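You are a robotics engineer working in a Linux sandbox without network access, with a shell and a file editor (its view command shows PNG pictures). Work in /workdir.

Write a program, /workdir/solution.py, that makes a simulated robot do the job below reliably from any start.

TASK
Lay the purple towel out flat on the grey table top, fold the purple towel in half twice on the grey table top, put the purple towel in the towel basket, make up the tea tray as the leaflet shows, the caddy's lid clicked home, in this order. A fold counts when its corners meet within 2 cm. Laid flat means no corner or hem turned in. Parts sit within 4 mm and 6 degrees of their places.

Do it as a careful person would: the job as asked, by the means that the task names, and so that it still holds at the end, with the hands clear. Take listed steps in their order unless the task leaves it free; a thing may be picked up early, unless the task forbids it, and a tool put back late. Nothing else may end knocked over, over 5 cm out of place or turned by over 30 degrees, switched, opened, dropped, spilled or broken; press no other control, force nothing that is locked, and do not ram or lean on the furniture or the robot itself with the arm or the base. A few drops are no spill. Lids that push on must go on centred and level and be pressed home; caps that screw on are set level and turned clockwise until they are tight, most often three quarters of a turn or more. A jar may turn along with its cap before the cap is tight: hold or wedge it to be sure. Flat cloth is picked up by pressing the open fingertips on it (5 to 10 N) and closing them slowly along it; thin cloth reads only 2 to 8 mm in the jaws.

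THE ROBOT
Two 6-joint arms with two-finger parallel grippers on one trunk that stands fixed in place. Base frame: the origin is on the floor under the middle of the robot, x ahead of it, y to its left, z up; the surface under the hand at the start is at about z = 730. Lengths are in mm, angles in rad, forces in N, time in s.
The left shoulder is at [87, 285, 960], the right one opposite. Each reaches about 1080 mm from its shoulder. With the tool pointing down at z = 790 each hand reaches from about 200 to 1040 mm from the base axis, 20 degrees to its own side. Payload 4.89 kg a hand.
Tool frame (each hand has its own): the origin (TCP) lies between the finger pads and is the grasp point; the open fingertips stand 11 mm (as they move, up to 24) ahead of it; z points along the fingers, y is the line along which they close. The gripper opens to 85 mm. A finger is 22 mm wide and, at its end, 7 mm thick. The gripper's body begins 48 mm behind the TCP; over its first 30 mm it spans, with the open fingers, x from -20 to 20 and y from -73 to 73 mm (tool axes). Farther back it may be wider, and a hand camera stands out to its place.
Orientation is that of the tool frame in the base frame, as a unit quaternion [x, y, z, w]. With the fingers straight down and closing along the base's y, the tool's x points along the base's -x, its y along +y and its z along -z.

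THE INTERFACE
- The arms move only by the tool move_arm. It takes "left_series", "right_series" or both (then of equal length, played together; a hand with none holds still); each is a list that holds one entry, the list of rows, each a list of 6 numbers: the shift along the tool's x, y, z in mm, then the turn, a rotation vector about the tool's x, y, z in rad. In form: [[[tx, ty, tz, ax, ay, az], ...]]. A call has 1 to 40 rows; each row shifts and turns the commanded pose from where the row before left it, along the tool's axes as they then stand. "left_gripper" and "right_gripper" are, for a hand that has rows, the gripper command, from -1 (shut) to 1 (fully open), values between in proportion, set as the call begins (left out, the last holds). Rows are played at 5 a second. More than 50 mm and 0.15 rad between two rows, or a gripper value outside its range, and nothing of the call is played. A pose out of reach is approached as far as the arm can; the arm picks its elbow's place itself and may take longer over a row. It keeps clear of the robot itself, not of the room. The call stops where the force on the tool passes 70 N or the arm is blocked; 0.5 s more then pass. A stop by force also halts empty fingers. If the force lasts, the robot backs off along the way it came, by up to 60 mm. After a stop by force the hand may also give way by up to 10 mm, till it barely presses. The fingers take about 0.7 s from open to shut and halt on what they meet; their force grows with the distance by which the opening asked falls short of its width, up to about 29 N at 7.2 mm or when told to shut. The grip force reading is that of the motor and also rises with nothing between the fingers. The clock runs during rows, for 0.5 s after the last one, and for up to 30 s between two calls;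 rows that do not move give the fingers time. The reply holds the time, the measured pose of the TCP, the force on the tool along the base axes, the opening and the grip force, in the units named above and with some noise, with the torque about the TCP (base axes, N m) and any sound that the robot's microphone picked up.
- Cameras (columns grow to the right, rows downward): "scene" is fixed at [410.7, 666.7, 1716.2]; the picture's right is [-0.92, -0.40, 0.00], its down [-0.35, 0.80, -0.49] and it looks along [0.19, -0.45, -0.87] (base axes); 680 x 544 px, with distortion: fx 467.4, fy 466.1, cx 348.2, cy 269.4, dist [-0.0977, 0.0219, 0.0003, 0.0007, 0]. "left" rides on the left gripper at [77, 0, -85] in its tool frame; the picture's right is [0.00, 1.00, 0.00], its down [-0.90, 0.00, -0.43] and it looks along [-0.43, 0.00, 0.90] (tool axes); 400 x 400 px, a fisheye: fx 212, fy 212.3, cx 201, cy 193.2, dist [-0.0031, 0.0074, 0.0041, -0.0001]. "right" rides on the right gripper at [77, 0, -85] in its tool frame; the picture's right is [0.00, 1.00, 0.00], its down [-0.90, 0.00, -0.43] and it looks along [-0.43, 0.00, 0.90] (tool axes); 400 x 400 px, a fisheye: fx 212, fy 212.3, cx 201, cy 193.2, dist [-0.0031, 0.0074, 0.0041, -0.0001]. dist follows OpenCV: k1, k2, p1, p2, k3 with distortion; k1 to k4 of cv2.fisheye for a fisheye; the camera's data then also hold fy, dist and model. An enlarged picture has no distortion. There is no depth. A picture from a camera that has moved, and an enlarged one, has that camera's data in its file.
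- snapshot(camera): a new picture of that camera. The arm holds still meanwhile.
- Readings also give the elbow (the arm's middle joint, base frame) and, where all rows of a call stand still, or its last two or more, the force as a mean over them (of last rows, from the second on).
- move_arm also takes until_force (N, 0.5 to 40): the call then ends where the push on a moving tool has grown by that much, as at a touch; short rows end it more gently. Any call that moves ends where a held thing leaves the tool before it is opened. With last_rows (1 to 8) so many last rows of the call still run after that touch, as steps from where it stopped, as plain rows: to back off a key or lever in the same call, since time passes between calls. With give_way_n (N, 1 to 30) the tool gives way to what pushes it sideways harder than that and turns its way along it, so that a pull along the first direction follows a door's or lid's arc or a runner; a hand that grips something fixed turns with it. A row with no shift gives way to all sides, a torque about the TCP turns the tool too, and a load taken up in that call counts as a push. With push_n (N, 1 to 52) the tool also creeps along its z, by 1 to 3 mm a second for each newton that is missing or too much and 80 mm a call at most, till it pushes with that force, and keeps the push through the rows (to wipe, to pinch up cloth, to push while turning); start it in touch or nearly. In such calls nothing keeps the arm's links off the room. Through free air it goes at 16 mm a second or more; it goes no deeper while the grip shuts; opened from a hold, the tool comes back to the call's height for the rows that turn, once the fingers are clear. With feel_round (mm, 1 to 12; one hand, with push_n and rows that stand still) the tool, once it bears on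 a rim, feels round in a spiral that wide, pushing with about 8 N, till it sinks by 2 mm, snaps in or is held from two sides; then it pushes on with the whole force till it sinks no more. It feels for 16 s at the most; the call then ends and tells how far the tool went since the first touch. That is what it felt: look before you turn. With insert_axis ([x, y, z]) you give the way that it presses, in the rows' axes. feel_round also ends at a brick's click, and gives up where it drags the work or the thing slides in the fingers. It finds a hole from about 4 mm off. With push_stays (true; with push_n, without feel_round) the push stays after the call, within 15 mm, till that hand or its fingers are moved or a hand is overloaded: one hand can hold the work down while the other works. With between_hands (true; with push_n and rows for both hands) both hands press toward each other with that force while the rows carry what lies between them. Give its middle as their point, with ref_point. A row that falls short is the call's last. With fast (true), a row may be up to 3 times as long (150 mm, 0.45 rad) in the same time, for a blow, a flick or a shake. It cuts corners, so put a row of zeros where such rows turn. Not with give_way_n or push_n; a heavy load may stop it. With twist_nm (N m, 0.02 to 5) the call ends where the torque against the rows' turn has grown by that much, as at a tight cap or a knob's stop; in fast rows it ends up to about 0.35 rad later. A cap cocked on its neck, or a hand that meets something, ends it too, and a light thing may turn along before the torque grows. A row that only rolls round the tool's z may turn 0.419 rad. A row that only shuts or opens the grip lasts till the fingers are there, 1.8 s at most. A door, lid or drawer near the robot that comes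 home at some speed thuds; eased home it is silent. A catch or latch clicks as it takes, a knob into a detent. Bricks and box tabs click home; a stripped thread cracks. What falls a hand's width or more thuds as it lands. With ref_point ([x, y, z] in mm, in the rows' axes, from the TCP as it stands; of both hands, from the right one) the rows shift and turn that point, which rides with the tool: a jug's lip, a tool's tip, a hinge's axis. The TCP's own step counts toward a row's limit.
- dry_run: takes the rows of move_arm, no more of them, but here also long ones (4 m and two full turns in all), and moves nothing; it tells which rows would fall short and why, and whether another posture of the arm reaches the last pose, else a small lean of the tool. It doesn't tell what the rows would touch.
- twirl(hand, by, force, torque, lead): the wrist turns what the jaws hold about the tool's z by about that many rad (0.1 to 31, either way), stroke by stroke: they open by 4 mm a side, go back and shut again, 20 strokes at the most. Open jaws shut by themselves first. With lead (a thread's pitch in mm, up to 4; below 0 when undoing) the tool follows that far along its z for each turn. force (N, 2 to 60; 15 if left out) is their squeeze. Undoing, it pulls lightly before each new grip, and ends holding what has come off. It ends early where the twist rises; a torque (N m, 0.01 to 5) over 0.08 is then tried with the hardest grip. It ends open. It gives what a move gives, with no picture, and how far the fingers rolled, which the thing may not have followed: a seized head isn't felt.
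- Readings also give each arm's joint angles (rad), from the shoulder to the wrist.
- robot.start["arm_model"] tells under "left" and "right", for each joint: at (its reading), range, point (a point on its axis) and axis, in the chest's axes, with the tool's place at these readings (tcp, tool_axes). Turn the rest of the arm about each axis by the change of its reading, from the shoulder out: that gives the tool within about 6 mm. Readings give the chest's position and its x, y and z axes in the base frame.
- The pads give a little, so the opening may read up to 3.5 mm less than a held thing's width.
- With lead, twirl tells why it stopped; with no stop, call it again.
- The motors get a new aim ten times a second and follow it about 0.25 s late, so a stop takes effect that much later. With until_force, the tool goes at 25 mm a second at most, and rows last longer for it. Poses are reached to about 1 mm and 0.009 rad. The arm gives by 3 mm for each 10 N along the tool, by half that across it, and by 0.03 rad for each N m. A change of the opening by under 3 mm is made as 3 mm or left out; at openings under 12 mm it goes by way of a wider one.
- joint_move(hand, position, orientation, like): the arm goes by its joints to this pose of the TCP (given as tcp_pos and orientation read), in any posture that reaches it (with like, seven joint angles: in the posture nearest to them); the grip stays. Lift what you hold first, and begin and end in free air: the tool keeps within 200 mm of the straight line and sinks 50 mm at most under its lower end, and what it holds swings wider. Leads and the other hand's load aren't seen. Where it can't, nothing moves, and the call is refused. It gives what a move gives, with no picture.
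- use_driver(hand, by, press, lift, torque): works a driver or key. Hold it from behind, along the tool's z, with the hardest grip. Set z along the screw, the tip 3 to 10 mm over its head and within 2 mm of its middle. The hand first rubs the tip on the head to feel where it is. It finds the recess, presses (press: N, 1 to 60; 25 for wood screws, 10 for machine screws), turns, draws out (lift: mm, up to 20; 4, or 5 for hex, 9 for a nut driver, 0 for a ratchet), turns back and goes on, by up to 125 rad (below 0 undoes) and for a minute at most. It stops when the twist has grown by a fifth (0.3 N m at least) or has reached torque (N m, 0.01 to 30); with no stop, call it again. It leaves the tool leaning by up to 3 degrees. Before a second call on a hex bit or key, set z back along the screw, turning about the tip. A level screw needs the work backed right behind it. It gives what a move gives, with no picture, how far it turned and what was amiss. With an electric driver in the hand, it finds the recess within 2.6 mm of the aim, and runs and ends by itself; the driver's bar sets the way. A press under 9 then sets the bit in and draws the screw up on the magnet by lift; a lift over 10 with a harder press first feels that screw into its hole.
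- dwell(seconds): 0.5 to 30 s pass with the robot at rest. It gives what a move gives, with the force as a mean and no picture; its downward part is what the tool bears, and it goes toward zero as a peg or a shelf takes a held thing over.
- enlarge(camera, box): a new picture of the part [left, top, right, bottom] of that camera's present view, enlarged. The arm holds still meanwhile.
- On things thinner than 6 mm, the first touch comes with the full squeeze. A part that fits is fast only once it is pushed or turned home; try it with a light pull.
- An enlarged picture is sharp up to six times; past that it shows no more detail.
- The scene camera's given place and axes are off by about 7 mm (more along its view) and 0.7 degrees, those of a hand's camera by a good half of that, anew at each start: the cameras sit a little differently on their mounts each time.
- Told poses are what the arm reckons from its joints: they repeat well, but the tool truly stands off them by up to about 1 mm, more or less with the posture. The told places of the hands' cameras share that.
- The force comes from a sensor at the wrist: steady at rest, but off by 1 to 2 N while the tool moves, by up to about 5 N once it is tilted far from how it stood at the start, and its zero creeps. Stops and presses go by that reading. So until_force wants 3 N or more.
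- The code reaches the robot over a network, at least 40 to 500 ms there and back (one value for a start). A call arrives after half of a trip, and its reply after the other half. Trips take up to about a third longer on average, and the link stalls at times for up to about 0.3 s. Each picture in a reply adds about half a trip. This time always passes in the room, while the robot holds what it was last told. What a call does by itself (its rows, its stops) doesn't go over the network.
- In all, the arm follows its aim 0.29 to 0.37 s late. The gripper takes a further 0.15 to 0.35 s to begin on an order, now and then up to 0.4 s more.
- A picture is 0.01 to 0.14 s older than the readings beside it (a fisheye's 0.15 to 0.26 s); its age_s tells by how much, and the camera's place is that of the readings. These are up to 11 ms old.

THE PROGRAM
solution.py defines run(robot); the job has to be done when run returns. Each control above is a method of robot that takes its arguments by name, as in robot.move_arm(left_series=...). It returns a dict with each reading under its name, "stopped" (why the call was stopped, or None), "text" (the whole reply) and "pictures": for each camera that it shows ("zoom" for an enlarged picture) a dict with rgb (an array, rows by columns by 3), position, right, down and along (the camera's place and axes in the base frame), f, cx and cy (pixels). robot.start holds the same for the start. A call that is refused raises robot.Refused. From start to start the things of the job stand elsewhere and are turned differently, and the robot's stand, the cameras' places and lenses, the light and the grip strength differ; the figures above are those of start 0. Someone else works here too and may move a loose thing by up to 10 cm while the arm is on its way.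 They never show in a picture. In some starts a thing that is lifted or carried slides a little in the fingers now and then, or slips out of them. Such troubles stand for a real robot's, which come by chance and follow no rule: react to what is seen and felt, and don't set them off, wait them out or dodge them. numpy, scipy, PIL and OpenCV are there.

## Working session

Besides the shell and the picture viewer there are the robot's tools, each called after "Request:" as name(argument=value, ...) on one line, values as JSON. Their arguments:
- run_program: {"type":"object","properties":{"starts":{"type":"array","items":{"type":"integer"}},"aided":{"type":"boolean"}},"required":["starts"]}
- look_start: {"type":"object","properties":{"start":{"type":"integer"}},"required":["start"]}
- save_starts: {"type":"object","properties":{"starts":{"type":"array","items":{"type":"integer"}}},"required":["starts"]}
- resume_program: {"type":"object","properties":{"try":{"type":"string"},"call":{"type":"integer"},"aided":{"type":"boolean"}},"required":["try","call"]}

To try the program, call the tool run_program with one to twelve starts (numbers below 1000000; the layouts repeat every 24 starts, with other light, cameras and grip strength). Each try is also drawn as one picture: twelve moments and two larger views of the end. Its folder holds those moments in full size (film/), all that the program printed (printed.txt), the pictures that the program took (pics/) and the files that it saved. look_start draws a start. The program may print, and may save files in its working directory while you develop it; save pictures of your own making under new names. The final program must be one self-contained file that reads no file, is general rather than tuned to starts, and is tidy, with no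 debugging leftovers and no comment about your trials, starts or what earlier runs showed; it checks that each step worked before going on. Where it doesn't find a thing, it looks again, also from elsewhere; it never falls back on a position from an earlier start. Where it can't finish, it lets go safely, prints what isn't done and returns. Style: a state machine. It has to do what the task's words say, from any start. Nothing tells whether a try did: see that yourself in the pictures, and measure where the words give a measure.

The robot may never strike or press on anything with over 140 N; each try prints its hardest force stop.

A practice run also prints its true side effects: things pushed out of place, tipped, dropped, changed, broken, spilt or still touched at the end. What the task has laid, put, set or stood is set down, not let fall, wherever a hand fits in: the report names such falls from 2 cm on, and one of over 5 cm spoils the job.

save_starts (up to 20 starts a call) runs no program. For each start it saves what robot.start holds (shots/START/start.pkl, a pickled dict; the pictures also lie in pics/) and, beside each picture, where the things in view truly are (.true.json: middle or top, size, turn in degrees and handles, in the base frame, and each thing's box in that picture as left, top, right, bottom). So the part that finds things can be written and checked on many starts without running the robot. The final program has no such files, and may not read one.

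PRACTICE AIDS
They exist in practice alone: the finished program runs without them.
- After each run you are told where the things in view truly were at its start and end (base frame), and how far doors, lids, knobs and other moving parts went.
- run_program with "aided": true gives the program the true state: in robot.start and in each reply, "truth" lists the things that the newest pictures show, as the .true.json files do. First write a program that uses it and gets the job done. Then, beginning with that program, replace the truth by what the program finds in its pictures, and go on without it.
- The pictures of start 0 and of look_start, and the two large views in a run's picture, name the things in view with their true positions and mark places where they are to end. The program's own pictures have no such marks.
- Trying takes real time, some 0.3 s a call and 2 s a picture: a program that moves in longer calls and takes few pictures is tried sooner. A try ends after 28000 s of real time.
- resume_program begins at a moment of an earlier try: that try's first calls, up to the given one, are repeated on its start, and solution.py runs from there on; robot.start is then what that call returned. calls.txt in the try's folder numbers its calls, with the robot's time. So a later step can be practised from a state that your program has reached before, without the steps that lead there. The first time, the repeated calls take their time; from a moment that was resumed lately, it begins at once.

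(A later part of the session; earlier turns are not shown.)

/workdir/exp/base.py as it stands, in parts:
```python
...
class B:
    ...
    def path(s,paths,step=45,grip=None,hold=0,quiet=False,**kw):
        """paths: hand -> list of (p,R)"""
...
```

Request:
run_program(starts=[2400,2401,2402,2403,2404,2405,2406,2407,2408,2409,2410,2411])

```text
start 2400: the program ran to its end; ended at 999 s after 450 calls; force stops 0; side effects: none; picture: runs/073_start2400/film.png
truly, at the start (base frame, mm): purple towel middle [640.0, 118.0, 750.0], its own corners [[547.0, 155.0, 733.0], [594.0, 54.0, 733.0], [617.0, -7.0, 737.0], [751.0, 234.0, 737.0]], 33% lying open; grey table top top [808.0, 120.0, 730.0], turned -90.0 degrees; chaki basket top [744.0, -138.0, 734.0], turned -80.0 degrees; lacquer tea tray middle [549.0, 460.0, 740.0], turned -88.0 degrees; clay teapot middle [832.0, 549.0, 762.0], turned -153.0 degrees; tea strainer middle [750.0, 355.0, 749.0], turned 81.0 degrees; clay teapot lid middle [857.0, 325.0, 744.0], turned 142.0 degrees; copper caddy middle [562.0, -104.0, 762.0], turned 134.0 degrees; inner caddy lid middle [529.0, -214.0, 739.0], turned -130.0 degrees; celadon cup middle [875.0, 202.0, 758.0], turned 117.0 degrees; celadon cup middle [608.0, 270.0, 758.0], turned -65.0 degrees; wrapped sweet middle [497.0, 12.0, 738.0], turned -25.0 degrees; outer caddy lid middle [499.0, -420.0, 745.0], turned -76.0 degrees; towel basket middle [744.0, -138.0, 744.0], turned -80.0 degrees
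truly, at the end (base frame, mm): purple towel middle [749.0, -139.0, 746.0], its own corners [[664.0, -75.0, 737.0], [661.0, -76.0, 745.0], [659.0, -81.0, 759.0], [666.0, -89.0, 737.0]], 26% lying open; grey table top top [808.0, 120.0, 730.0], turned -90.0 degrees; chaki basket top [744.0, -138.0, 734.0], turned -80.0 degrees; lacquer tea tray middle [549.0, 461.0, 740.0], turned -87.0 degrees; clay teapot middle [547.0, 517.0, 770.0], turned -88.0 degrees; tea strainer middle [568.0, 506.0, 781.0], turned 120.0 degrees; clay teapot lid middle [568.0, 506.0, 807.0], turned 161.0 degrees; copper caddy middle [596.0, 397.0, 770.0], turned 174.0 degrees; inner caddy lid middle [596.0, 397.0, 805.0], turned -69.0 degrees; celadon cup middle [519.0, 380.0, 766.0], turned 91.0 degrees; celadon cup middle [500.0, 444.0, 766.0], turned -26.0 degrees; wrapped sweet middle [486.0, 521.0, 746.0], turned -87.0 degrees; outer caddy lid middle [596.0, 397.0, 804.0], turned -5.0 degrees
Trouble in 'assemble': the cup is not where it was.
The job is done.

start 2401: the program ran to its end; ended at 1231 s after 595 calls; force stops 0; side effects: none; picture: runs/073_start2401/film.png
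truly, at the start (base frame, mm): purple towel middle [680.0, -80.0, 749.0], its own corners [[588.0, -34.0, 733.0], [633.0, -139.0, 733.0], [658.0, -202.0, 738.0], [801.0, 30.0, 738.0]], 34% lying open; grey table top top [858.0, -80.0, 730.0], turned -90.0 degrees; chaki basket top [764.0, -460.0, 734.0], turned -91.0 degrees; lacquer tea tray middle [635.0, 355.0, 740.0], turned -172.0 degrees; clay teapot middle [926.0, 285.0, 762.0], turned 130.0 degrees; tea strainer middle [738.0, 75.0, 749.0], turned -173.0 degrees; copper caddy middle [607.0, -211.0, 762.0], turned 167.0 degrees; inner caddy lid middle [725.0, -278.0, 739.0], turned -132.0 degrees; celadon cup middle [649.0, 92.0, 758.0], turned -55.0 degrees; celadon cup middle [551.0, -82.0, 758.0], turned 67.0 degrees; wrapped sweet middle [816.0, -175.0, 738.0], turned -12.0 degrees; outer caddy lid middle [561.0, -444.0, 745.0], turned -115.0 degrees; towel basket middle [764.0, -460.0, 744.0], turned -91.0 degrees
truly, at the end (base frame, mm): purple towel middle [771.0, -460.0, 746.0], its own corners [[690.0, -531.0, 737.0], [683.0, -527.0, 745.0], [693.0, -530.0, 756.0], [700.0, -522.0, 737.0]], 26% lying open; grey table top top [858.0, -80.0, 730.0], turned -90.0 degrees; chaki basket top [764.0, -460.0, 734.0], turned -91.0 degrees; lacquer tea tray middle [636.0, 354.0, 740.0], turned -172.0 degrees; clay teapot middle [691.0, 360.0, 770.0], turned -173.0 degrees; tea strainer middle [683.0, 338.0, 781.0], turned -131.0 degrees; clay teapot lid middle [683.0, 338.0, 807.0], turned 52.0 degrees; copper caddy middle [577.0, 303.0, 770.0], turned -172.0 degrees; inner caddy lid middle [577.0, 302.0, 805.0], turned -82.0 degrees; celadon cup middle [614.0, 402.0, 766.0], turned -41.0 degrees;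 celadon cup middle [552.0, 378.0, 766.0], turned 78.0 degrees; wrapped sweet middle [690.0, 422.0, 746.0], turned -172.0 degrees; outer caddy lid middle [577.0, 303.0, 804.0], turned -62.0 degrees
Trouble in 'assemble': the caddy is not where it was.
Trouble in 'assemble': stopped in row 15 (left hand): the held thing left the tool; the commanded pose is now the measured one.
Trouble in 'assemble': stopped in row 2 (right hand): the held thing left the tool; the commanded pose is now the measured one.
Trouble in 'assemble': the sweet has slid in the fingers.
Trouble while recovering: stopped in row 1 (left hand): the held thing left the tool; the commanded pose is now the measured one.
The job is done.

start 2402: the program ran to its end; ended at 1440 s after 644 calls; force stops 0; side effects: none; picture: runs/073_start2402/film.png
truly, at the start (base frame, mm): purple towel middle [653.0, -30.0, 751.0], its own corners [[558.0, 7.0, 736.0], [610.0, -97.0, 733.0], [636.0, -155.0, 738.0], [763.0, 87.0, 739.0]], 31% lying open; grey table top top [808.0, -80.0, 730.0], turned -90.0 degrees; chaki basket top [713.0, -440.0, 734.0], turned -77.0 degrees; lacquer tea tray middle [568.0, 216.0, 740.0], turned -77.0 degrees; clay teapot middle [835.0, 325.0, 762.0], turned 38.0 degrees; tea strainer middle [742.0, 176.0, 749.0], turned -90.0 degrees; clay teapot lid middle [878.0, 175.0, 744.0], turned -175.0 degrees; copper caddy middle [514.0, -300.0, 762.0], turned 29.0 degrees; inner caddy lid middle [501.0, -606.0, 739.0], turned 164.0 degrees; celadon cup middle [830.0, -12.0, 758.0], turned -121.0 degrees; celadon cup middle [548.0, -204.0, 758.0], turned 43.0 degrees; wrapped sweet middle [886.0, -197.0, 738.0], turned 127.0 degrees; outer caddy lid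 middle [471.0, -508.0, 745.0], turned -155.0 degrees; towel basket middle [713.0, -440.0, 744.0], turned -77.0 degrees
truly, at the end (base frame, mm): purple towel middle [717.0, -445.0, 748.0], its own corners [[636.0, -390.0, 737.0], [624.0, -392.0, 755.0], [632.0, -386.0, 745.0], [643.0, -378.0, 744.0]], 26% lying open; grey table top top [808.0, -80.0, 730.0], turned -90.0 degrees; chaki basket top [713.0, -440.0, 734.0], turned -77.0 degrees; lacquer tea tray middle [566.0, 218.0, 740.0], turned -77.0 degrees; clay teapot middle [554.0, 272.0, 770.0], turned -78.0 degrees; tea strainer middle [577.0, 267.0, 781.0], turned -100.0 degrees; clay teapot lid middle [577.0, 267.0, 807.0], turned -165.0 degrees; copper caddy middle [622.0, 164.0, 770.0], turned 67.0 degrees; celadon cup middle [521.0, 192.0, 766.0], turned 178.0 degrees; celadon cup middle [550.0, 132.0, 766.0], turned 63.0 degrees; wrapped sweet middle [492.0, 264.0, 746.0], turned -76.0 degrees; outer caddy lid middle [622.0, 164.0, 804.0], turned -87.0 degrees; towel basket middle [713.0, -440.0, 744.0], turned -77.0 degrees
Trouble in 'assemble': the teapot is not where it was.
Planning anew: the inner lid does not go into its place.
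Trouble in 'assemble': stopped in row 31 (right hand): the held thing left the tool; the commanded pose is now the measured one.
The job is done.

start 2403: the program ran to its end; ended at 1206 s after 494 calls; force stops 0; side effects: none; picture: runs/073_start2403/film.png
truly, at the start (base frame, mm): purple towel middle [730.0, 70.0, 749.0], its own corners [[638.0, 116.0, 733.0], [683.0, 11.0, 733.0], [708.0, -52.0, 738.0], [851.0, 180.0, 738.0]], 34% lying open; grey table top top [908.0, 70.0, 730.0], turned -90.0 degrees; chaki basket top [800.0, -264.0, 734.0], turned -101.0 degrees; lacquer tea tray middle [662.0, 348.0, 740.0], turned -86.0 degrees; clay teapot middle [867.0, 432.0, 762.0], turned 80.0 degrees; tea strainer middle [815.0, 268.0, 749.0], turned -4.0 degrees; clay teapot lid middle [914.0, 292.0, 744.0], turned 158.0 degrees; copper caddy middle [580.0, 45.0, 762.0], turned -122.0 degrees; inner caddy lid middle [687.0, -526.0, 739.0], turned -52.0 degrees; celadon cup middle [928.0, 49.0, 758.0], turned 124.0 degrees; celadon cup middle [905.0, 168.0, 758.0], turned -113.0 degrees; wrapped sweet middle [936.0, -92.0, 738.0], turned -151.0 degrees; outer caddy lid middle [595.0, -249.0, 745.0], turned 26.0 degrees; towel basket middle [800.0, -264.0, 744.0], turned -101.0 degrees
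truly, at the end (base frame, mm): purple towel middle [804.0, -260.0, 746.0], its own corners [[711.0, -308.0, 739.0], [709.0, -307.0, 753.0], [718.0, -316.0, 760.0], [719.0, -313.0, 737.0]], 26% lying open; grey table top top [908.0, 70.0, 730.0], turned -90.0 degrees; chaki basket top [800.0, -264.0, 734.0], turned -101.0 degrees; lacquer tea tray middle [665.0, 347.0, 740.0], turned -87.0 degrees; clay teapot middle [662.0, 403.0, 770.0], turned -87.0 degrees; tea strainer middle [684.0, 393.0, 781.0], turned 36.0 degrees; clay teapot lid middle [684.0, 393.0, 807.0], turned 168.0 degrees; copper caddy middle [711.0, 283.0, 770.0], turned -92.0 degrees; celadon cup middle [634.0, 266.0, 766.0], turned 109.0 degrees; celadon cup middle [616.0, 329.0, 766.0], turned -53.0 degrees; wrapped sweet middle [601.0, 405.0, 746.0], turned -87.0 degrees; outer caddy lid middle [711.0, 283.0, 804.0], turned 68.0 degrees
Planning anew: the sweet is turned otherwise than was thought.
Trouble in 'assemble': stopped in row 7 (left hand): the held thing left the tool; the commanded pose is now the measured one.
Planning anew: the sweet does not go into its place.
The job is done.

start 2404: the program ran to its end; ended at 1029 s after 492 calls; force stops 0; side effects: none; picture: runs/073_start2404/film.png
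truly, at the start (base frame, mm): purple towel middle [727.0, 30.0, 750.0], its own corners [[628.0, 75.0, 738.0], [678.0, -32.0, 733.0], [704.0, -94.0, 738.0], [837.0, 146.0, 739.0]], 31% lying open; grey table top top [908.0, 20.0, 730.0], turned -90.0 degrees; chaki basket top [882.0, -326.0, 734.0], turned -91.0 degrees; lacquer tea tray middle [665.0, 364.0, 740.0], turned -99.0 degrees; clay teapot middle [925.0, 502.0, 762.0], turned 129.0 degrees; tea strainer middle [861.0, 266.0, 749.0], turned -153.0 degrees; clay teapot lid middle [979.0, 253.0, 744.0], turned -86.0 degrees; copper caddy middle [621.0, -169.0, 762.0], turned -172.0 degrees; inner caddy lid middle [704.0, -169.0, 739.0], turned 53.0 degrees; celadon cup middle [958.0, 116.0, 758.0], turned 9.0 degrees; celadon cup middle [748.0, 158.0, 758.0], turned 132.0 degrees; wrapped sweet middle [931.0, -117.0, 738.0], turned -109.0 degrees; outer caddy lid middle [656.0, -343.0, 745.0], turned 53.0 degrees
truly, at the end (base frame, mm): purple towel middle [879.0, -319.0, 746.0], its own corners [[816.0, -404.0, 756.0], [823.0, -397.0, 737.0], [806.0, -398.0, 737.0], [811.0, -403.0, 744.0]], 26% lying open; grey table top top [908.0, 20.0, 730.0], turned -90.0 degrees; chaki basket top [882.0, -326.0, 734.0], turned -91.0 degrees; lacquer tea tray middle [668.0, 366.0, 740.0], turned -100.0 degrees; clay teapot middle [678.0, 420.0, 770.0], turned -100.0 degrees; tea strainer middle [697.0, 406.0, 781.0], turned -113.0 degrees; clay teapot lid middle [696.0, 406.0, 807.0], turned -76.0 degrees; copper caddy middle [699.0, 293.0, 770.0], turned -143.0 degrees; inner caddy lid middle [699.0, 293.0, 805.0], turned 83.0 degrees; celadon cup middle [620.0, 293.0, 766.0], turned -20.0 degrees; celadon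 cup middle [616.0, 359.0, 766.0], turned -156.0 degrees; wrapped sweet middle [619.0, 437.0, 746.0], turned -100.0 degrees; outer caddy lid middle [699.0, 293.0, 804.0], turned 95.0 degrees
Planning anew: the sweet is turned otherwise than was thought.
The job is done.

start 2405: the program ran to its end; ended at 986 s after 468 calls; force stops 0; side effects: none; picture: runs/073_start2405/film.png
truly, at the start (base frame, mm): purple towel middle [680.0, 120.0, 749.0], its own corners [[588.0, 166.0, 733.0], [633.0, 61.0, 733.0], [658.0, -2.0, 738.0], [801.0, 230.0, 738.0]], 34% lying open; grey table top top [858.0, 120.0, 730.0], turned -90.0 degrees; chaki basket top [638.0, -170.0, 734.0], turned -66.0 degrees; lacquer tea tray middle [612.0, 374.0, 740.0], turned -92.0 degrees; clay teapot middle [859.0, 638.0, 762.0], turned 64.0 degrees; tea strainer middle [826.0, 364.0, 749.0], turned -171.0 degrees; clay teapot lid middle [963.0, 334.0, 744.0], turned -67.0 degrees; copper caddy middle [529.0, 126.0, 762.0], turned 177.0 degrees; inner caddy lid middle [655.0, -427.0, 739.0], turned -49.0 degrees; celadon cup middle [859.0, 188.0, 758.0], turned -134.0 degrees; celadon cup middle [827.0, -37.0, 758.0], turned -90.0 degrees; wrapped sweet middle [934.0, -19.0, 738.0], turned -120.0 degrees; outer caddy lid middle [529.0, -366.0, 745.0], turned 4.0 degrees; towel basket middle [638.0, -170.0, 744.0], turned -66.0 degrees
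truly, at the end (base frame, mm): purple towel middle [641.0, -173.0, 746.0], its own corners [[548.0, -124.0, 737.0], [544.0, -126.0, 744.0], [543.0, -135.0, 758.0], [544.0, -140.0, 737.0]], 27% lying open; grey table top top [858.0, 120.0, 730.0], turned -90.0 degrees; chaki basket top [638.0, -170.0, 734.0], turned -66.0 degrees; lacquer tea tray middle [611.0, 374.0, 740.0], turned -91.0 degrees; clay teapot middle [614.0, 430.0, 770.0], turned -93.0 degrees; tea strainer middle [635.0, 418.0, 781.0], turned -145.0 degrees; clay teapot lid middle [635.0, 418.0, 807.0], turned -57.0 degrees; copper caddy middle [652.0, 306.0, 770.0], turned -152.0 degrees; celadon cup middle [561.0, 360.0, 766.0], turned -94.0 degrees; celadon cup middle [575.0, 296.0, 766.0], turned -142.0 degrees; wrapped sweet middle [554.0, 437.0, 746.0], turned -92.0 degrees; outer caddy lid middle [652.0, 306.0, 804.0], turned 64.0 degrees; towel basket middle [638.0, -170.0, 744.0], turned -66.0 degrees
The job is done.

start 2406: the program ran to its end; ended at 1299 s after 575 calls; force stops 0; side effects: none; picture: runs/073_start2406/film.png
truly, at the start (base frame, mm): purple towel middle [655.0, -44.0, 750.0], its own corners [[565.0, 11.0, 733.0], [596.0, -102.0, 733.0], [620.0, -160.0, 737.0], [784.0, 50.0, 738.0]], 31% lying open; grey table top top [808.0, -30.0, 730.0], turned -90.0 degrees; chaki basket top [762.0, -380.0, 734.0], turned -113.0 degrees; lacquer tea tray middle [594.0, 337.0, 740.0], turned -87.0 degrees; clay teapot middle [942.0, 362.0, 762.0], turned -48.0 degrees; tea strainer middle [646.0, 116.0, 749.0], turned -102.0 degrees; clay teapot lid middle [741.0, 134.0, 744.0], turned -170.0 degrees; copper caddy middle [549.0, -233.0, 762.0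], turned 161.0 degrees; inner caddy lid middle [512.0, -121.0, 739.0], turned 167.0 degrees; celadon cup middle [820.0, -59.0, 758.0], turned -90.0 degrees; celadon cup middle [875.0, 133.0, 758.0], turned -70.0 degrees; wrapped sweet middle [773.0, -175.0, 738.0], turned -26.0 degrees; outer caddy lid middle [610.0, -576.0, 745.0], turned -4.0 degrees; towel basket middle [762.0, -380.0, 744.0], turned -113.0 degrees
truly, at the end (base frame, mm): purple towel middle [761.0, -378.0, 745.0], its own corners [[678.0, -427.0, 737.0], [660.0, -421.0, 737.0], [660.0, -423.0, 743.0], [666.0, -413.0, 761.0]], 26% lying open; grey table top top [808.0, -30.0, 730.0], turned -90.0 degrees; chaki basket top [762.0, -380.0, 734.0], turned -113.0 degrees; lacquer tea tray middle [593.0, 337.0, 740.0], turned -87.0 degrees; clay teapot middle [590.0, 392.0, 770.0], turned -87.0 degrees; tea strainer middle [612.0, 382.0, 781.0], turned -52.0 degrees; clay teapot lid middle [612.0, 383.0, 807.0], turned -150.0 degrees; copper caddy middle [639.0, 273.0, 770.0], turned -171.0 degrees; inner caddy lid middle [639.0, 273.0, 805.0], turned -143.0 degrees; celadon cup middle [543.0, 319.0, 766.0], turned -11.0 degrees; celadon cup middle [561.0, 255.0, 766.0], turned -94.0 degrees; wrapped sweet middle [529.0, 395.0, 746.0], turned -87.0 degrees; outer caddy lid middle [639.0, 273.0, 804.0], turned 83.0 degrees
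Trouble in 'assemble': the caddy has slid in the fingers.
Trouble in 'assemble': stopped in row 14 (left hand): the held thing left the tool; the commanded pose is now the measured one.
Trouble in 'assemble': stopped in row 13 (left hand): the held thing left the tool; the commanded pose is now the measured one.
The job is done.

start 2407: the program ran to its end; ended at 1048 s after 492 calls; force stops 0; side effects: none; picture: runs/073_start2407/film.png
truly, at the start (base frame, mm): purple towel middle [725.0, -16.0, 751.0], its own corners [[630.0, 29.0, 735.0], [676.0, -78.0, 733.0], [692.0, -132.0, 733.0], [847.0, 85.0, 738.0]], 35% lying open; grey table top top [908.0, -80.0, 730.0], turned -90.0 degrees; chaki basket top [898.0, -437.0, 734.0], turned -94.0 degrees; lacquer tea tray middle [657.0, 296.0, 740.0], turned -93.0 degrees; clay teapot middle [991.0, 361.0, 762.0], turned -144.0 degrees; tea strainer middle [844.0, 234.0, 749.0], turned -160.0 degrees; clay teapot lid middle [922.0, -6.0, 744.0], turned 21.0 degrees; copper caddy middle [690.0, -417.0, 762.0], turned -128.0 degrees; inner caddy lid middle [719.0, -273.0, 739.0], turned 11.0 degrees; celadon cup middle [960.0, -102.0, 758.0], turned 55.0 degrees; celadon cup middle [804.0, 102.0, 758.0], turned 168.0 degrees; wrapped sweet middle [846.0, -214.0, 738.0], turned 0.0 degrees; outer caddy lid middle [683.0, -626.0, 745.0], turned -118.0 degrees; towel basket middle [898.0, -437.0, 744.0], turned -94.0 degrees
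truly, at the end (base frame, mm): purple towel middle [900.0, -440.0, 746.0], its own corners [[817.0, -510.0, 737.0], [812.0, -507.0, 745.0], [821.0, -502.0, 759.0], [829.0, -502.0, 737.0]], 27% lying open; grey table top top [908.0, -80.0, 730.0], turned -90.0 degrees; chaki basket top [898.0, -437.0, 734.0], turned -94.0 degrees; lacquer tea tray middle [657.0, 296.0, 740.0], turned -93.0 degrees; clay teapot middle [661.0, 351.0, 770.0], turned -94.0 degrees; tea strainer middle [681.0, 340.0, 781.0], turned -132.0 degrees; clay teapot lid middle [680.0, 340.0, 807.0], turned 41.0 degrees; copper caddy middle [696.0, 229.0, 770.0], turned -79.0 degrees; inner caddy lid middle [696.0, 229.0, 805.0], turned 39.0 degrees; celadon cup middle [619.0, 218.0, 766.0], turned 35.0 degrees; celadon cup middle [607.0, 284.0, 766.0], turned -81.0 degrees; wrapped sweet middle [601.0, 362.0, 746.0], turned -93.0 degrees; outer caddy lid middle [696.0, 229.0, 804.0], turned -48.0 degrees
Trouble in 'assemble': the fingers met something on the way to the inner lid.
The job is done.

start 2408: the program ran to its end; ended at 1154 s after 467 calls; force stops 0; side effects: none; picture: runs/073_start2408/film.png
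truly, at the start (base frame, mm): purple towel middle [730.0, 20.0, 749.0], its own corners [[638.0, 66.0, 733.0], [683.0, -39.0, 733.0], [708.0, -102.0, 738.0], [851.0, 130.0, 738.0]], 34% lying open; grey table top top [908.0, 20.0, 730.0], turned -90.0 degrees; chaki basket top [809.0, -381.0, 734.0], turned 79.0 degrees; lacquer tea tray middle [712.0, 387.0, 740.0], turned -96.0 degrees; clay teapot middle [914.0, 480.0, 762.0], turned 64.0 degrees; tea strainer middle [637.0, 202.0, 749.0], turned -16.0 degrees; clay teapot lid middle [950.0, 179.0, 744.0], turned 106.0 degrees; copper caddy middle [647.0, -151.0, 762.0], turned 98.0 degrees; inner caddy lid middle [584.0, -251.0, 739.0], turned 47.0 degrees; celadon cup middle [846.0, -150.0, 758.0], turned -77.0 degrees; celadon cup middle [850.0, 197.0, 758.0], turned 43.0 degrees; wrapped sweet middle [973.0, -100.0, 738.0], turned -76.0 degrees; outer caddy lid middle [635.0, -414.0, 745.0], turned 83.0 degrees; towel basket middle [809.0, -381.0, 744.0], turned 79.0 degrees
truly, at the end (base frame, mm): purple towel middle [814.0, -381.0, 746.0], its own corners [[723.0, -432.0, 739.0], [717.0, -432.0, 746.0], [721.0, -431.0, 757.0], [733.0, -436.0, 737.0]], 26% lying open; grey table top top [908.0, 20.0, 730.0], turned -90.0 degrees; chaki basket top [809.0, -381.0, 734.0], turned 79.0 degrees; lacquer tea tray middle [714.0, 386.0, 740.0], turned -97.0 degrees; clay teapot middle [722.0, 441.0, 770.0], turned -97.0 degrees; tea strainer middle [741.0, 427.0, 781.0], turned 24.0 degrees; clay teapot lid middle [740.0, 427.0, 807.0], turned 116.0 degrees; copper caddy middle [749.0, 315.0, 770.0], turned 129.0 degrees; inner caddy lid middle [750.0, 315.0, 805.0], turned 96.0 degrees; celadon cup middle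 [670.0, 311.0, 766.0], turned -85.0 degrees; celadon cup middle [663.0, 376.0, 766.0], turned 72.0 degrees; wrapped sweet middle [661.0, 455.0, 746.0], turned -96.0 degrees; outer caddy lid middle [749.0, 315.0, 804.0], turned 141.0 degrees
Trouble in 'make_room': stopped in row 10 (left hand): the held thing left the tool; the commanded pose is now the measured one.
Planning anew: the sweet is turned otherwise than was thought.
The job is done.

start 2409: the program ran to its end; ended at 815 s after 403 calls; force stops 0; side effects: none; picture: runs/073_start2409/film.png
truly, at the start (base frame, mm): purple towel middle [680.0, 120.0, 749.0], its own corners [[588.0, 166.0, 733.0], [633.0, 61.0, 733.0], [658.0, -2.0, 738.0], [801.0, 230.0, 738.0]], 34% lying open; grey table top top [858.0, 120.0, 730.0], turned -90.0 degrees; chaki basket top [816.0, -243.0, 734.0], turned 87.0 degrees; lacquer tea tray middle [625.0, 459.0, 740.0], turned -83.0 degrees; clay teapot middle [970.0, 496.0, 762.0], turned -78.0 degrees; tea strainer middle [640.0, 246.0, 749.0], turned 113.0 degrees; clay teapot lid middle [843.0, 357.0, 744.0], turned 6.0 degrees; copper caddy middle [534.0, 37.0, 762.0], turned -64.0 degrees; inner caddy lid middle [621.0, -279.0, 739.0], turned 130.0 degrees; celadon cup middle [854.0, 181.0, 758.0], turned 143.0 degrees; celadon cup middle [903.0, 51.0, 758.0], turned 21.0 degrees; wrapped sweet middle [912.0, -47.0, 738.0], turned -76.0 degrees; outer caddy lid middle [538.0, -297.0, 745.0], turned -175.0 degrees; towel basket middle [816.0, -243.0, 744.0], turned 87.0 degrees
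truly, at the end (base frame, mm): purple towel middle [820.0, -244.0, 746.0], its own corners [[733.0, -304.0, 737.0], [732.0, -308.0, 744.0], [734.0, -308.0, 761.0], [748.0, -308.0, 737.0]], 26% lying open; grey table top top [858.0, 120.0, 730.0], turned -90.0 degrees; chaki basket top [816.0, -243.0, 734.0], turned 87.0 degrees; lacquer tea tray middle [624.0, 460.0, 740.0], turned -83.0 degrees; clay teapot middle [618.0, 517.0, 770.0], turned -86.0 degrees; tea strainer middle [639.0, 508.0, 781.0], turned -147.0 degrees; clay teapot lid middle [640.0, 507.0, 807.0], turned 27.0 degrees; copper caddy middle [675.0, 400.0, 770.0], turned -24.0 degrees; inner caddy lid middle [675.0, 400.0, 805.0], turned -180.0 degrees; celadon cup middle [577.0, 439.0, 766.0], turned -166.0 degrees; celadon cup middle [600.0, 376.0, 766.0], turned 11.0 degrees; wrapped sweet middle [558.0, 513.0, 746.0], turned -83.0 degrees; outer caddy lid middle [675.0, 400.0, 804.0], turned -127.0 degrees
The job is done.

start 2410: the program ran to its end; ended at 912 s after 413 calls; force stops 0; side effects: none; picture: runs/073_start2410/film.png
truly, at the start (base frame, mm): purple towel middle [700.0, 85.0, 750.0], its own corners [[597.0, 112.0, 735.0], [659.0, 17.0, 733.0], [686.0, -35.0, 733.0], [796.0, 216.0, 739.0]], 34% lying open; grey table top top [908.0, 20.0, 730.0], turned -90.0 degrees; chaki basket top [827.0, -322.0, 734.0], turned -135.0 degrees; lacquer tea tray middle [652.0, 333.0, 740.0], turned -91.0 degrees; clay teapot middle [860.0, 522.0, 762.0], turned -168.0 degrees; tea strainer middle [808.0, 301.0, 749.0], turned 18.0 degrees; clay teapot lid middle [920.0, 47.0, 744.0], turned -90.0 degrees; copper caddy middle [594.0, -56.0, 762.0], turned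 38.0 degrees; inner caddy lid middle [624.0, -241.0, 739.0], turned 102.0 degrees; celadon cup middle [904.0, 247.0, 758.0], turned 77.0 degrees; celadon cup middle [897.0, -60.0, 758.0], turned -66.0 degrees; wrapped sweet middle [990.0, -39.0, 738.0], turned 91.0 degrees; outer caddy lid middle [629.0, -426.0, 745.0], turned -175.0 degrees; towel basket middle [827.0, -322.0, 744.0], turned -135.0 degrees
truly, at the end (base frame, mm): purple towel middle [828.0, -331.0, 746.0], its own corners [[721.0, -322.0, 738.0], [721.0, -313.0, 746.0], [725.0, -324.0, 759.0], [732.0, -325.0, 737.0]], 27% lying open; grey table top top [908.0, 20.0, 730.0], turned -90.0 degrees; chaki basket top [827.0, -322.0, 734.0], turned -135.0 degrees; lacquer tea tray middle [652.0, 333.0, 740.0], turned -91.0 degrees; clay teapot middle [655.0, 389.0, 770.0], turned -93.0 degrees; tea strainer middle [675.0, 378.0, 781.0], turned 45.0 degrees; clay teapot lid middle [675.0, 377.0, 807.0], turned -70.0 degrees; copper caddy middle [694.0, 266.0, 770.0], turned 68.0 degrees; inner caddy lid middle [694.0, 266.0, 805.0], turned 142.0 degrees; celadon cup middle [602.0, 319.0, 766.0], turned 127.0 degrees; celadon cup middle [616.0, 254.0, 766.0], turned -86.0 degrees; wrapped sweet middle [593.0, 396.0, 746.0], turned -91.0 degrees; outer caddy lid middle [694.0, 266.0, 804.0], turned -114.0 degrees
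Planning anew: the sweet is turned otherwise than was thought.
The job is done.

start 2411: the program ran to its end; ended at 974 s after 465 calls; force stops 0; side effects: none; picture: runs/073_start2411/film.png
truly, at the start (base frame, mm): purple towel middle [677.0, 103.0, 750.0], its own corners [[583.0, 157.0, 736.0], [628.0, 45.0, 733.0], [638.0, -5.0, 734.0], [813.0, 189.0, 740.0]], 30% lying open; grey table top top [858.0, 70.0, 730.0], turned -90.0 degrees; chaki basket top [852.0, -290.0, 734.0], turned 67.0 degrees; lacquer tea tray middle [592.0, 385.0, 740.0], turned -86.0 degrees; clay teapot middle [872.0, 538.0, 762.0], turned -57.0 degrees; tea strainer middle [766.0, 276.0, 749.0], turned 154.0 degrees; clay teapot lid middle [1007.0, 343.0, 744.0], turned -160.0 degrees; copper caddy middle [626.0, -244.0, 762.0], turned -100.0 degrees; inner caddy lid middle [547.0, -65.0, 739.0], turned 173.0 degrees; celadon cup middle [880.0, 266.0, 758.0], turned 133.0 degrees; celadon cup middle [956.0, -73.0, 758.0], turned -175.0 degrees; wrapped sweet middle [712.0, -97.0, 738.0], turned 135.0 degrees; outer caddy lid middle [644.0, -391.0, 745.0], turned 56.0 degrees; towel basket middle [852.0, -290.0, 744.0], turned 67.0 degrees
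truly, at the end (base frame, mm): purple towel middle [853.0, -292.0, 746.0], its own corners [[750.0, -319.0, 737.0], [751.0, -326.0, 744.0], [750.0, -326.0, 757.0], [766.0, -330.0, 737.0]], 26% lying open; grey table top top [858.0, 70.0, 730.0], turned -90.0 degrees; chaki basket top [852.0, -290.0, 734.0], turned 67.0 degrees; lacquer tea tray middle [591.0, 385.0, 740.0], turned -86.0 degrees; clay teapot middle [588.0, 442.0, 770.0], turned -87.0 degrees; tea strainer middle [610.0, 433.0, 781.0], turned -165.0 degrees; clay teapot lid middle [610.0, 432.0, 807.0], turned -150.0 degrees; copper caddy middle [639.0, 322.0, 770.0], turned -50.0 degrees; inner caddy lid middle [639.0, 323.0, 805.0], turned -147.0 degrees; celadon cup middle [543.0, 367.0, 766.0], turned 173.0 degrees; celadon cup middle [562.0, 303.0, 766.0], turned 135.0 degrees; wrapped sweet middle [528.0, 443.0, 746.0], turned -86.0 degrees; outer caddy lid middle [639.0, 322.0, 804.0], turned 137.0 degrees
Trouble in 'assemble': the strainer is not properly between the fingers.
The job is done.
```

```bash
cd /workdir; cp solution.py bak/solution_073.py; ls runs/073_start2402 runs/073_start2402/film | head -40; ls runs/073_start2402/pics | wc -l; ls runs/073_start2402/pics | head -8; head -5 runs/073_start2402/calls.txt | cut -c1-300; du -sh runs; df -h /workdir | tail -1
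```

```text
runs/073_start2402:
calls.txt
film
film.png
pics
printed.txt
solution.py

runs/073_start2402/film:
00_0s.png
01_37s.png
02_93s.png
03_167s.png
04_241s.png
05_338s.png
06_470s.png
07_653s.png
08_899s.png
09_1060s.png
10_1245s.png
11_1440s.png
270
000_left.json
000_left.png
000_right.json
000_right.png
000_scene.json
000_scene.png
002_zoom.json
002_zoom.png
1 2.6 s move_arm
2 2.7 s enlarge
3 6.4 s move_arm
4 6.5 s enlarge
5 9.2 s move_arm
4.5G	runs
/dev/vda        252G  6.1G   76G   8% /
```

View /workdir/runs/073_start2402/film.png

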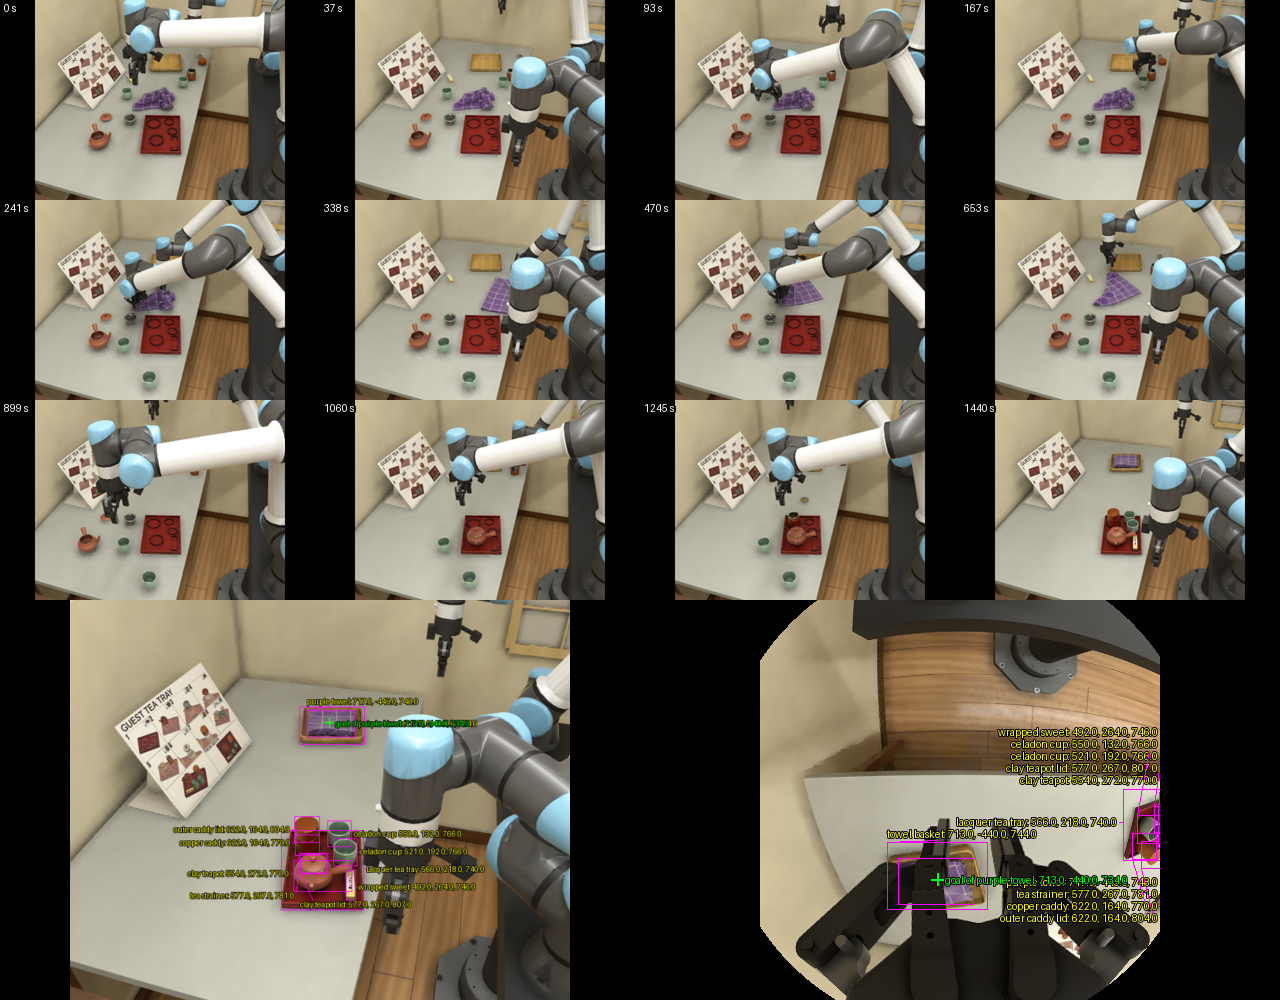

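```bash
cd /workdir/tmp; cat > judge.py <<'E'
"""end states: start | towel corners | tray | teapot | strainer | lid | caddy | outer | cup | cup | sweet"""
import sys,numpy as np
sys.path.insert(0,'/workdir')
def turned(p,a): c,s=np.cos(np.radians(a)),np.sin(np.radians(a)); return np.array(p,float)@np.array([[c,s],[-s,c]])
w=lambda a:(a+180)%360-180
for l in open(sys.argv[1]):
    if not l.strip(): continue
    f=[np.array(x.split(),float) for x in l.split('|')]
    n,k,tray,pot,st,lid,cad,out,c1,c2,sw=f; k=k.reshape(4,2)
    off=lambda p,s: np.linalg.norm(turned(p[:2]-tray[:2],-tray[2])-s)
    potc=pot[:2]-turned([-10,-21.5],pot[2])
    cups=min(max(off(a,(15,-50)),off(b,(80,-35))) for a,b in((c1,c2),(c2,c1)))
    print(int(n[0]),'towel %.0f'%max(np.linalg.norm(a-b) for a in k for b in k),'pot %.1f %+.0f'%(off(potc,(-45,22)),w(pot[2]-tray[2])),'strainer %.1f lid %.1f caddy %.1f outer %.1f cups %.1f sweet %.1f %+.0f'%(off(st,(-45,22)),off(lid,(-45,22)),off(cad,(66,42)),off(out,(66,42)),cups,off(sw,(-62,-60)),w(sw[2]-tray[2])))
E
cat > e073.txt <<'E'
2400|664 -75 661 -76 659 -81 666 -89|549 461 -87|547 517 -88|568 506|568 506|596 397|596 397|519 380|500 444|486 521 -87
2401|690 -531 683 -527 693 -530 700 -522|636 354 -172|691 360 -173|683 338|683 338|577 303|577 303|614 402|552 378|690 422 -172
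2402|636 -390 624 -392 632 -386 643 -378|566 218 -77|554 272 -78|577 267|577 267|622 164|622 164|521 192|550 132|492 264 -76
2403|711 -308 709 -307 718 -316 719 -313|665 347 -87|662 403 -87|684 393|684 393|711 283|711 283|634 266|616 329|601 405 -87
2404|816 -404 823 -397 806 -398 811 -403|668 366 -100|678 420 -100|697 406|696 406|699 293|699 293|620 293|616 359|619 437 -100
2405|548 -124 544 -126 543 -135 544 -140|611 374 -91|614 430 -93|635 418|635 418|652 306|652 306|561 360|575 296|554 437 -92
2406|678 -427 660 -421 660 -423 666 -413|593 337 -87|590 392 -87|612 382|612 383|639 273|639 273|543 319|561 255|529 395 -87
2407|817 -510 812 -507 821 -502 829 -502|657 296 -93|661 351 -94|681 340|680 340|696 229|696 229|619 218|607 284|601 362 -93
2408|723 -432 717 -432 721 -431 733 -436|714 386 -97|722 441 -97|741 427|740 427|749 315|749 315|670 311|663 376|661 455 -96
2409|733 -304 732 -308 734 -308 748 -308|624 460 -83|618 517 -86|639 508|640 507|675 400|675 400|577 439|600 376|558 513 -83
2410|721 -322 721 -313 725 -324 732 -325|652 333 -91|655 389 -93|675 378|675 377|694 266|694 266|602 319|616 254|593 396 -91
2411|750 -319 751 -326 750 -326 766 -330|591 385 -86|588 442 -87|610 433|610 432|639 322|639 322|543 367|562 303|528 443 -86
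E
python3 judge.py e073.txt
```

```text
2400 towel 14 pot 0.7 -1 strainer 1.3 lid 1.3 caddy 1.6 outer 1.6 cups 1.1 sweet 1.2 +0
2401 towel 18 pot 1.0 -1 strainer 0.8 lid 0.8 caddy 0.6 outer 0.6 cups 0.6 sweet 1.0 +0
2402 towel 24 pot 0.2 -1 strainer 0.4 lid 0.4 caddy 0.9 outer 0.9 cups 0.4 sweet 1.8 +1
2403 towel 13 pot 1.2 +0 strainer 0.6 lid 0.6 caddy 0.7 outer 0.7 cups 0.8 sweet 1.1 +0
2404 towel 17 pot 0.1 +0 strainer 0.7 lid 1.6 caddy 1.3 outer 1.3 cups 0.9 sweet 0.8 +0
2405 towel 16 pot 1.2 -2 strainer 1.4 lid 1.4 caddy 1.3 outer 1.3 cups 1.4 sweet 1.9 -1
2406 towel 19 pot 0.6 +0 strainer 1.3 lid 0.6 caddy 0.7 outer 0.7 cups 1.3 sweet 1.1 +0
2407 towel 18 pot 0.5 -1 strainer 0.4 lid 1.3 caddy 1.2 outer 1.2 cups 1.1 sweet 1.2 +0
2408 towel 16 pot 0.9 +0 strainer 1.0 lid 1.6 caddy 1.4 outer 1.4 cups 1.3 sweet 1.0 +1
2409 towel 16 pot 1.2 -3 strainer 1.5 lid 0.5 caddy 1.3 outer 1.3 cups 1.0 sweet 1.7 +0
2410 towel 16 pot 1.2 -2 strainer 0.4 lid 0.6 caddy 1.2 outer 1.2 cups 0.5 sweet 0.1 +0
2411 towel 19 pot 1.7 -1 strainer 1.6 lid 0.6 caddy 1.5 outer 1.5 cups 0.9 sweet 1.2 +0
```

```bash
cd /workdir; ls; ls runs | tail -20; cmp solution.py bak/solution_073.py && echo same; ls src; wc -l src/*
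```

```text
bak
exp
final.py
mk.sh
pics
res.sh
runs
shots
solution.py
src
start0
tmp
072_start257
072_start258
072_start259
072_start260
072_start261
072_start262
072_start263
072_start264
073_start2400
073_start2401
073_start2402
073_start2403
073_start2404
073_start2405
073_start2406
073_start2407
073_start2408
073_start2409
073_start2410
073_start2411
same
a2_view.py
a3_things.py
a4_world.py
a_geometry.py
b_rig.py
c_survey.py
d_plan.py
dev.py
e_parts.py
f_towel.py
g_job.py
   218 src/a2_view.py
   224 src/a3_things.py
    94 src/a4_world.py
   152 src/a_geometry.py
   224 src/b_rig.py
   213 src/c_survey.py
   193 src/d_plan.py
   130 src/dev.py
   279 src/e_parts.py
   503 src/f_towel.py
   231 src/g_job.py
  2461 total
```

```bash
cd /workdir; for d in runs/073_*; do echo "== $d"; cat $d/printed.txt; tail -1 $d/calls.txt; done
```

```text
== runs/073_start2400
Trouble in 'assemble': the cup is not where it was.
The job is done.
450 998.6 s move_arm
== runs/073_start2401
Trouble in 'assemble': the caddy is not where it was.
Trouble in 'assemble': stopped in row 15 (left hand): the held thing left the tool; the commanded pose is now the measured one.
Trouble in 'assemble': stopped in row 2 (right hand): the held thing left the tool; the commanded pose is now the measured one.
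Trouble in 'assemble': the sweet has slid in the fingers.
Trouble while recovering: stopped in row 1 (left hand): the held thing left the tool; the commanded pose is now the measured one.
The job is done.
595 1230.6 s move_arm
== runs/073_start2402
Trouble in 'assemble': the teapot is not where it was.
Planning anew: the inner lid does not go into its place.
Trouble in 'assemble': stopped in row 31 (right hand): the held thing left the tool; the commanded pose is now the measured one.
The job is done.
644 1439.7 s move_arm
== runs/073_start2403
Planning anew: the sweet is turned otherwise than was thought.
Trouble in 'assemble': stopped in row 7 (left hand): the held thing left the tool; the commanded pose is now the measured one.
Planning anew: the sweet does not go into its place.
The job is done.
494 1206.1 s move_arm
== runs/073_start2404
Planning anew: the sweet is turned otherwise than was thought.
The job is done.
492 1028.7 s move_arm
== runs/073_start2405
The job is done.
468 986.1 s move_arm
== runs/073_start2406
Trouble in 'assemble': the caddy has slid in the fingers.
Trouble in 'assemble': stopped in row 14 (left hand): the held thing left the tool; the commanded pose is now the measured one.
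Trouble in 'assemble': stopped in row 13 (left hand): the held thing left the tool; the commanded pose is now the measured one.
The job is done.
575 1298.5 s move_arm
== runs/073_start2407
Trouble in 'assemble': the fingers met something on the way to the inner lid.
The job is done.
492 1047.7 s move_arm
== runs/073_start2408
Trouble in 'make_room': stopped in row 10 (left hand): the held thing left the tool; the commanded pose is now the measured one.
Planning anew: the sweet is turned otherwise than was thought.
The job is done.
467 1153.8 s move_arm
== runs/073_start2409
The job is done.
403 815.3 s move_arm
== runs/073_start2410
Planning anew: the sweet is turned otherwise than was thought.
The job is done.
413 911.6 s move_arm
== runs/073_start2411
Trouble in 'assemble': the strainer is not properly between the fingers.
The job is done.
465 973.4 s move_arm
```

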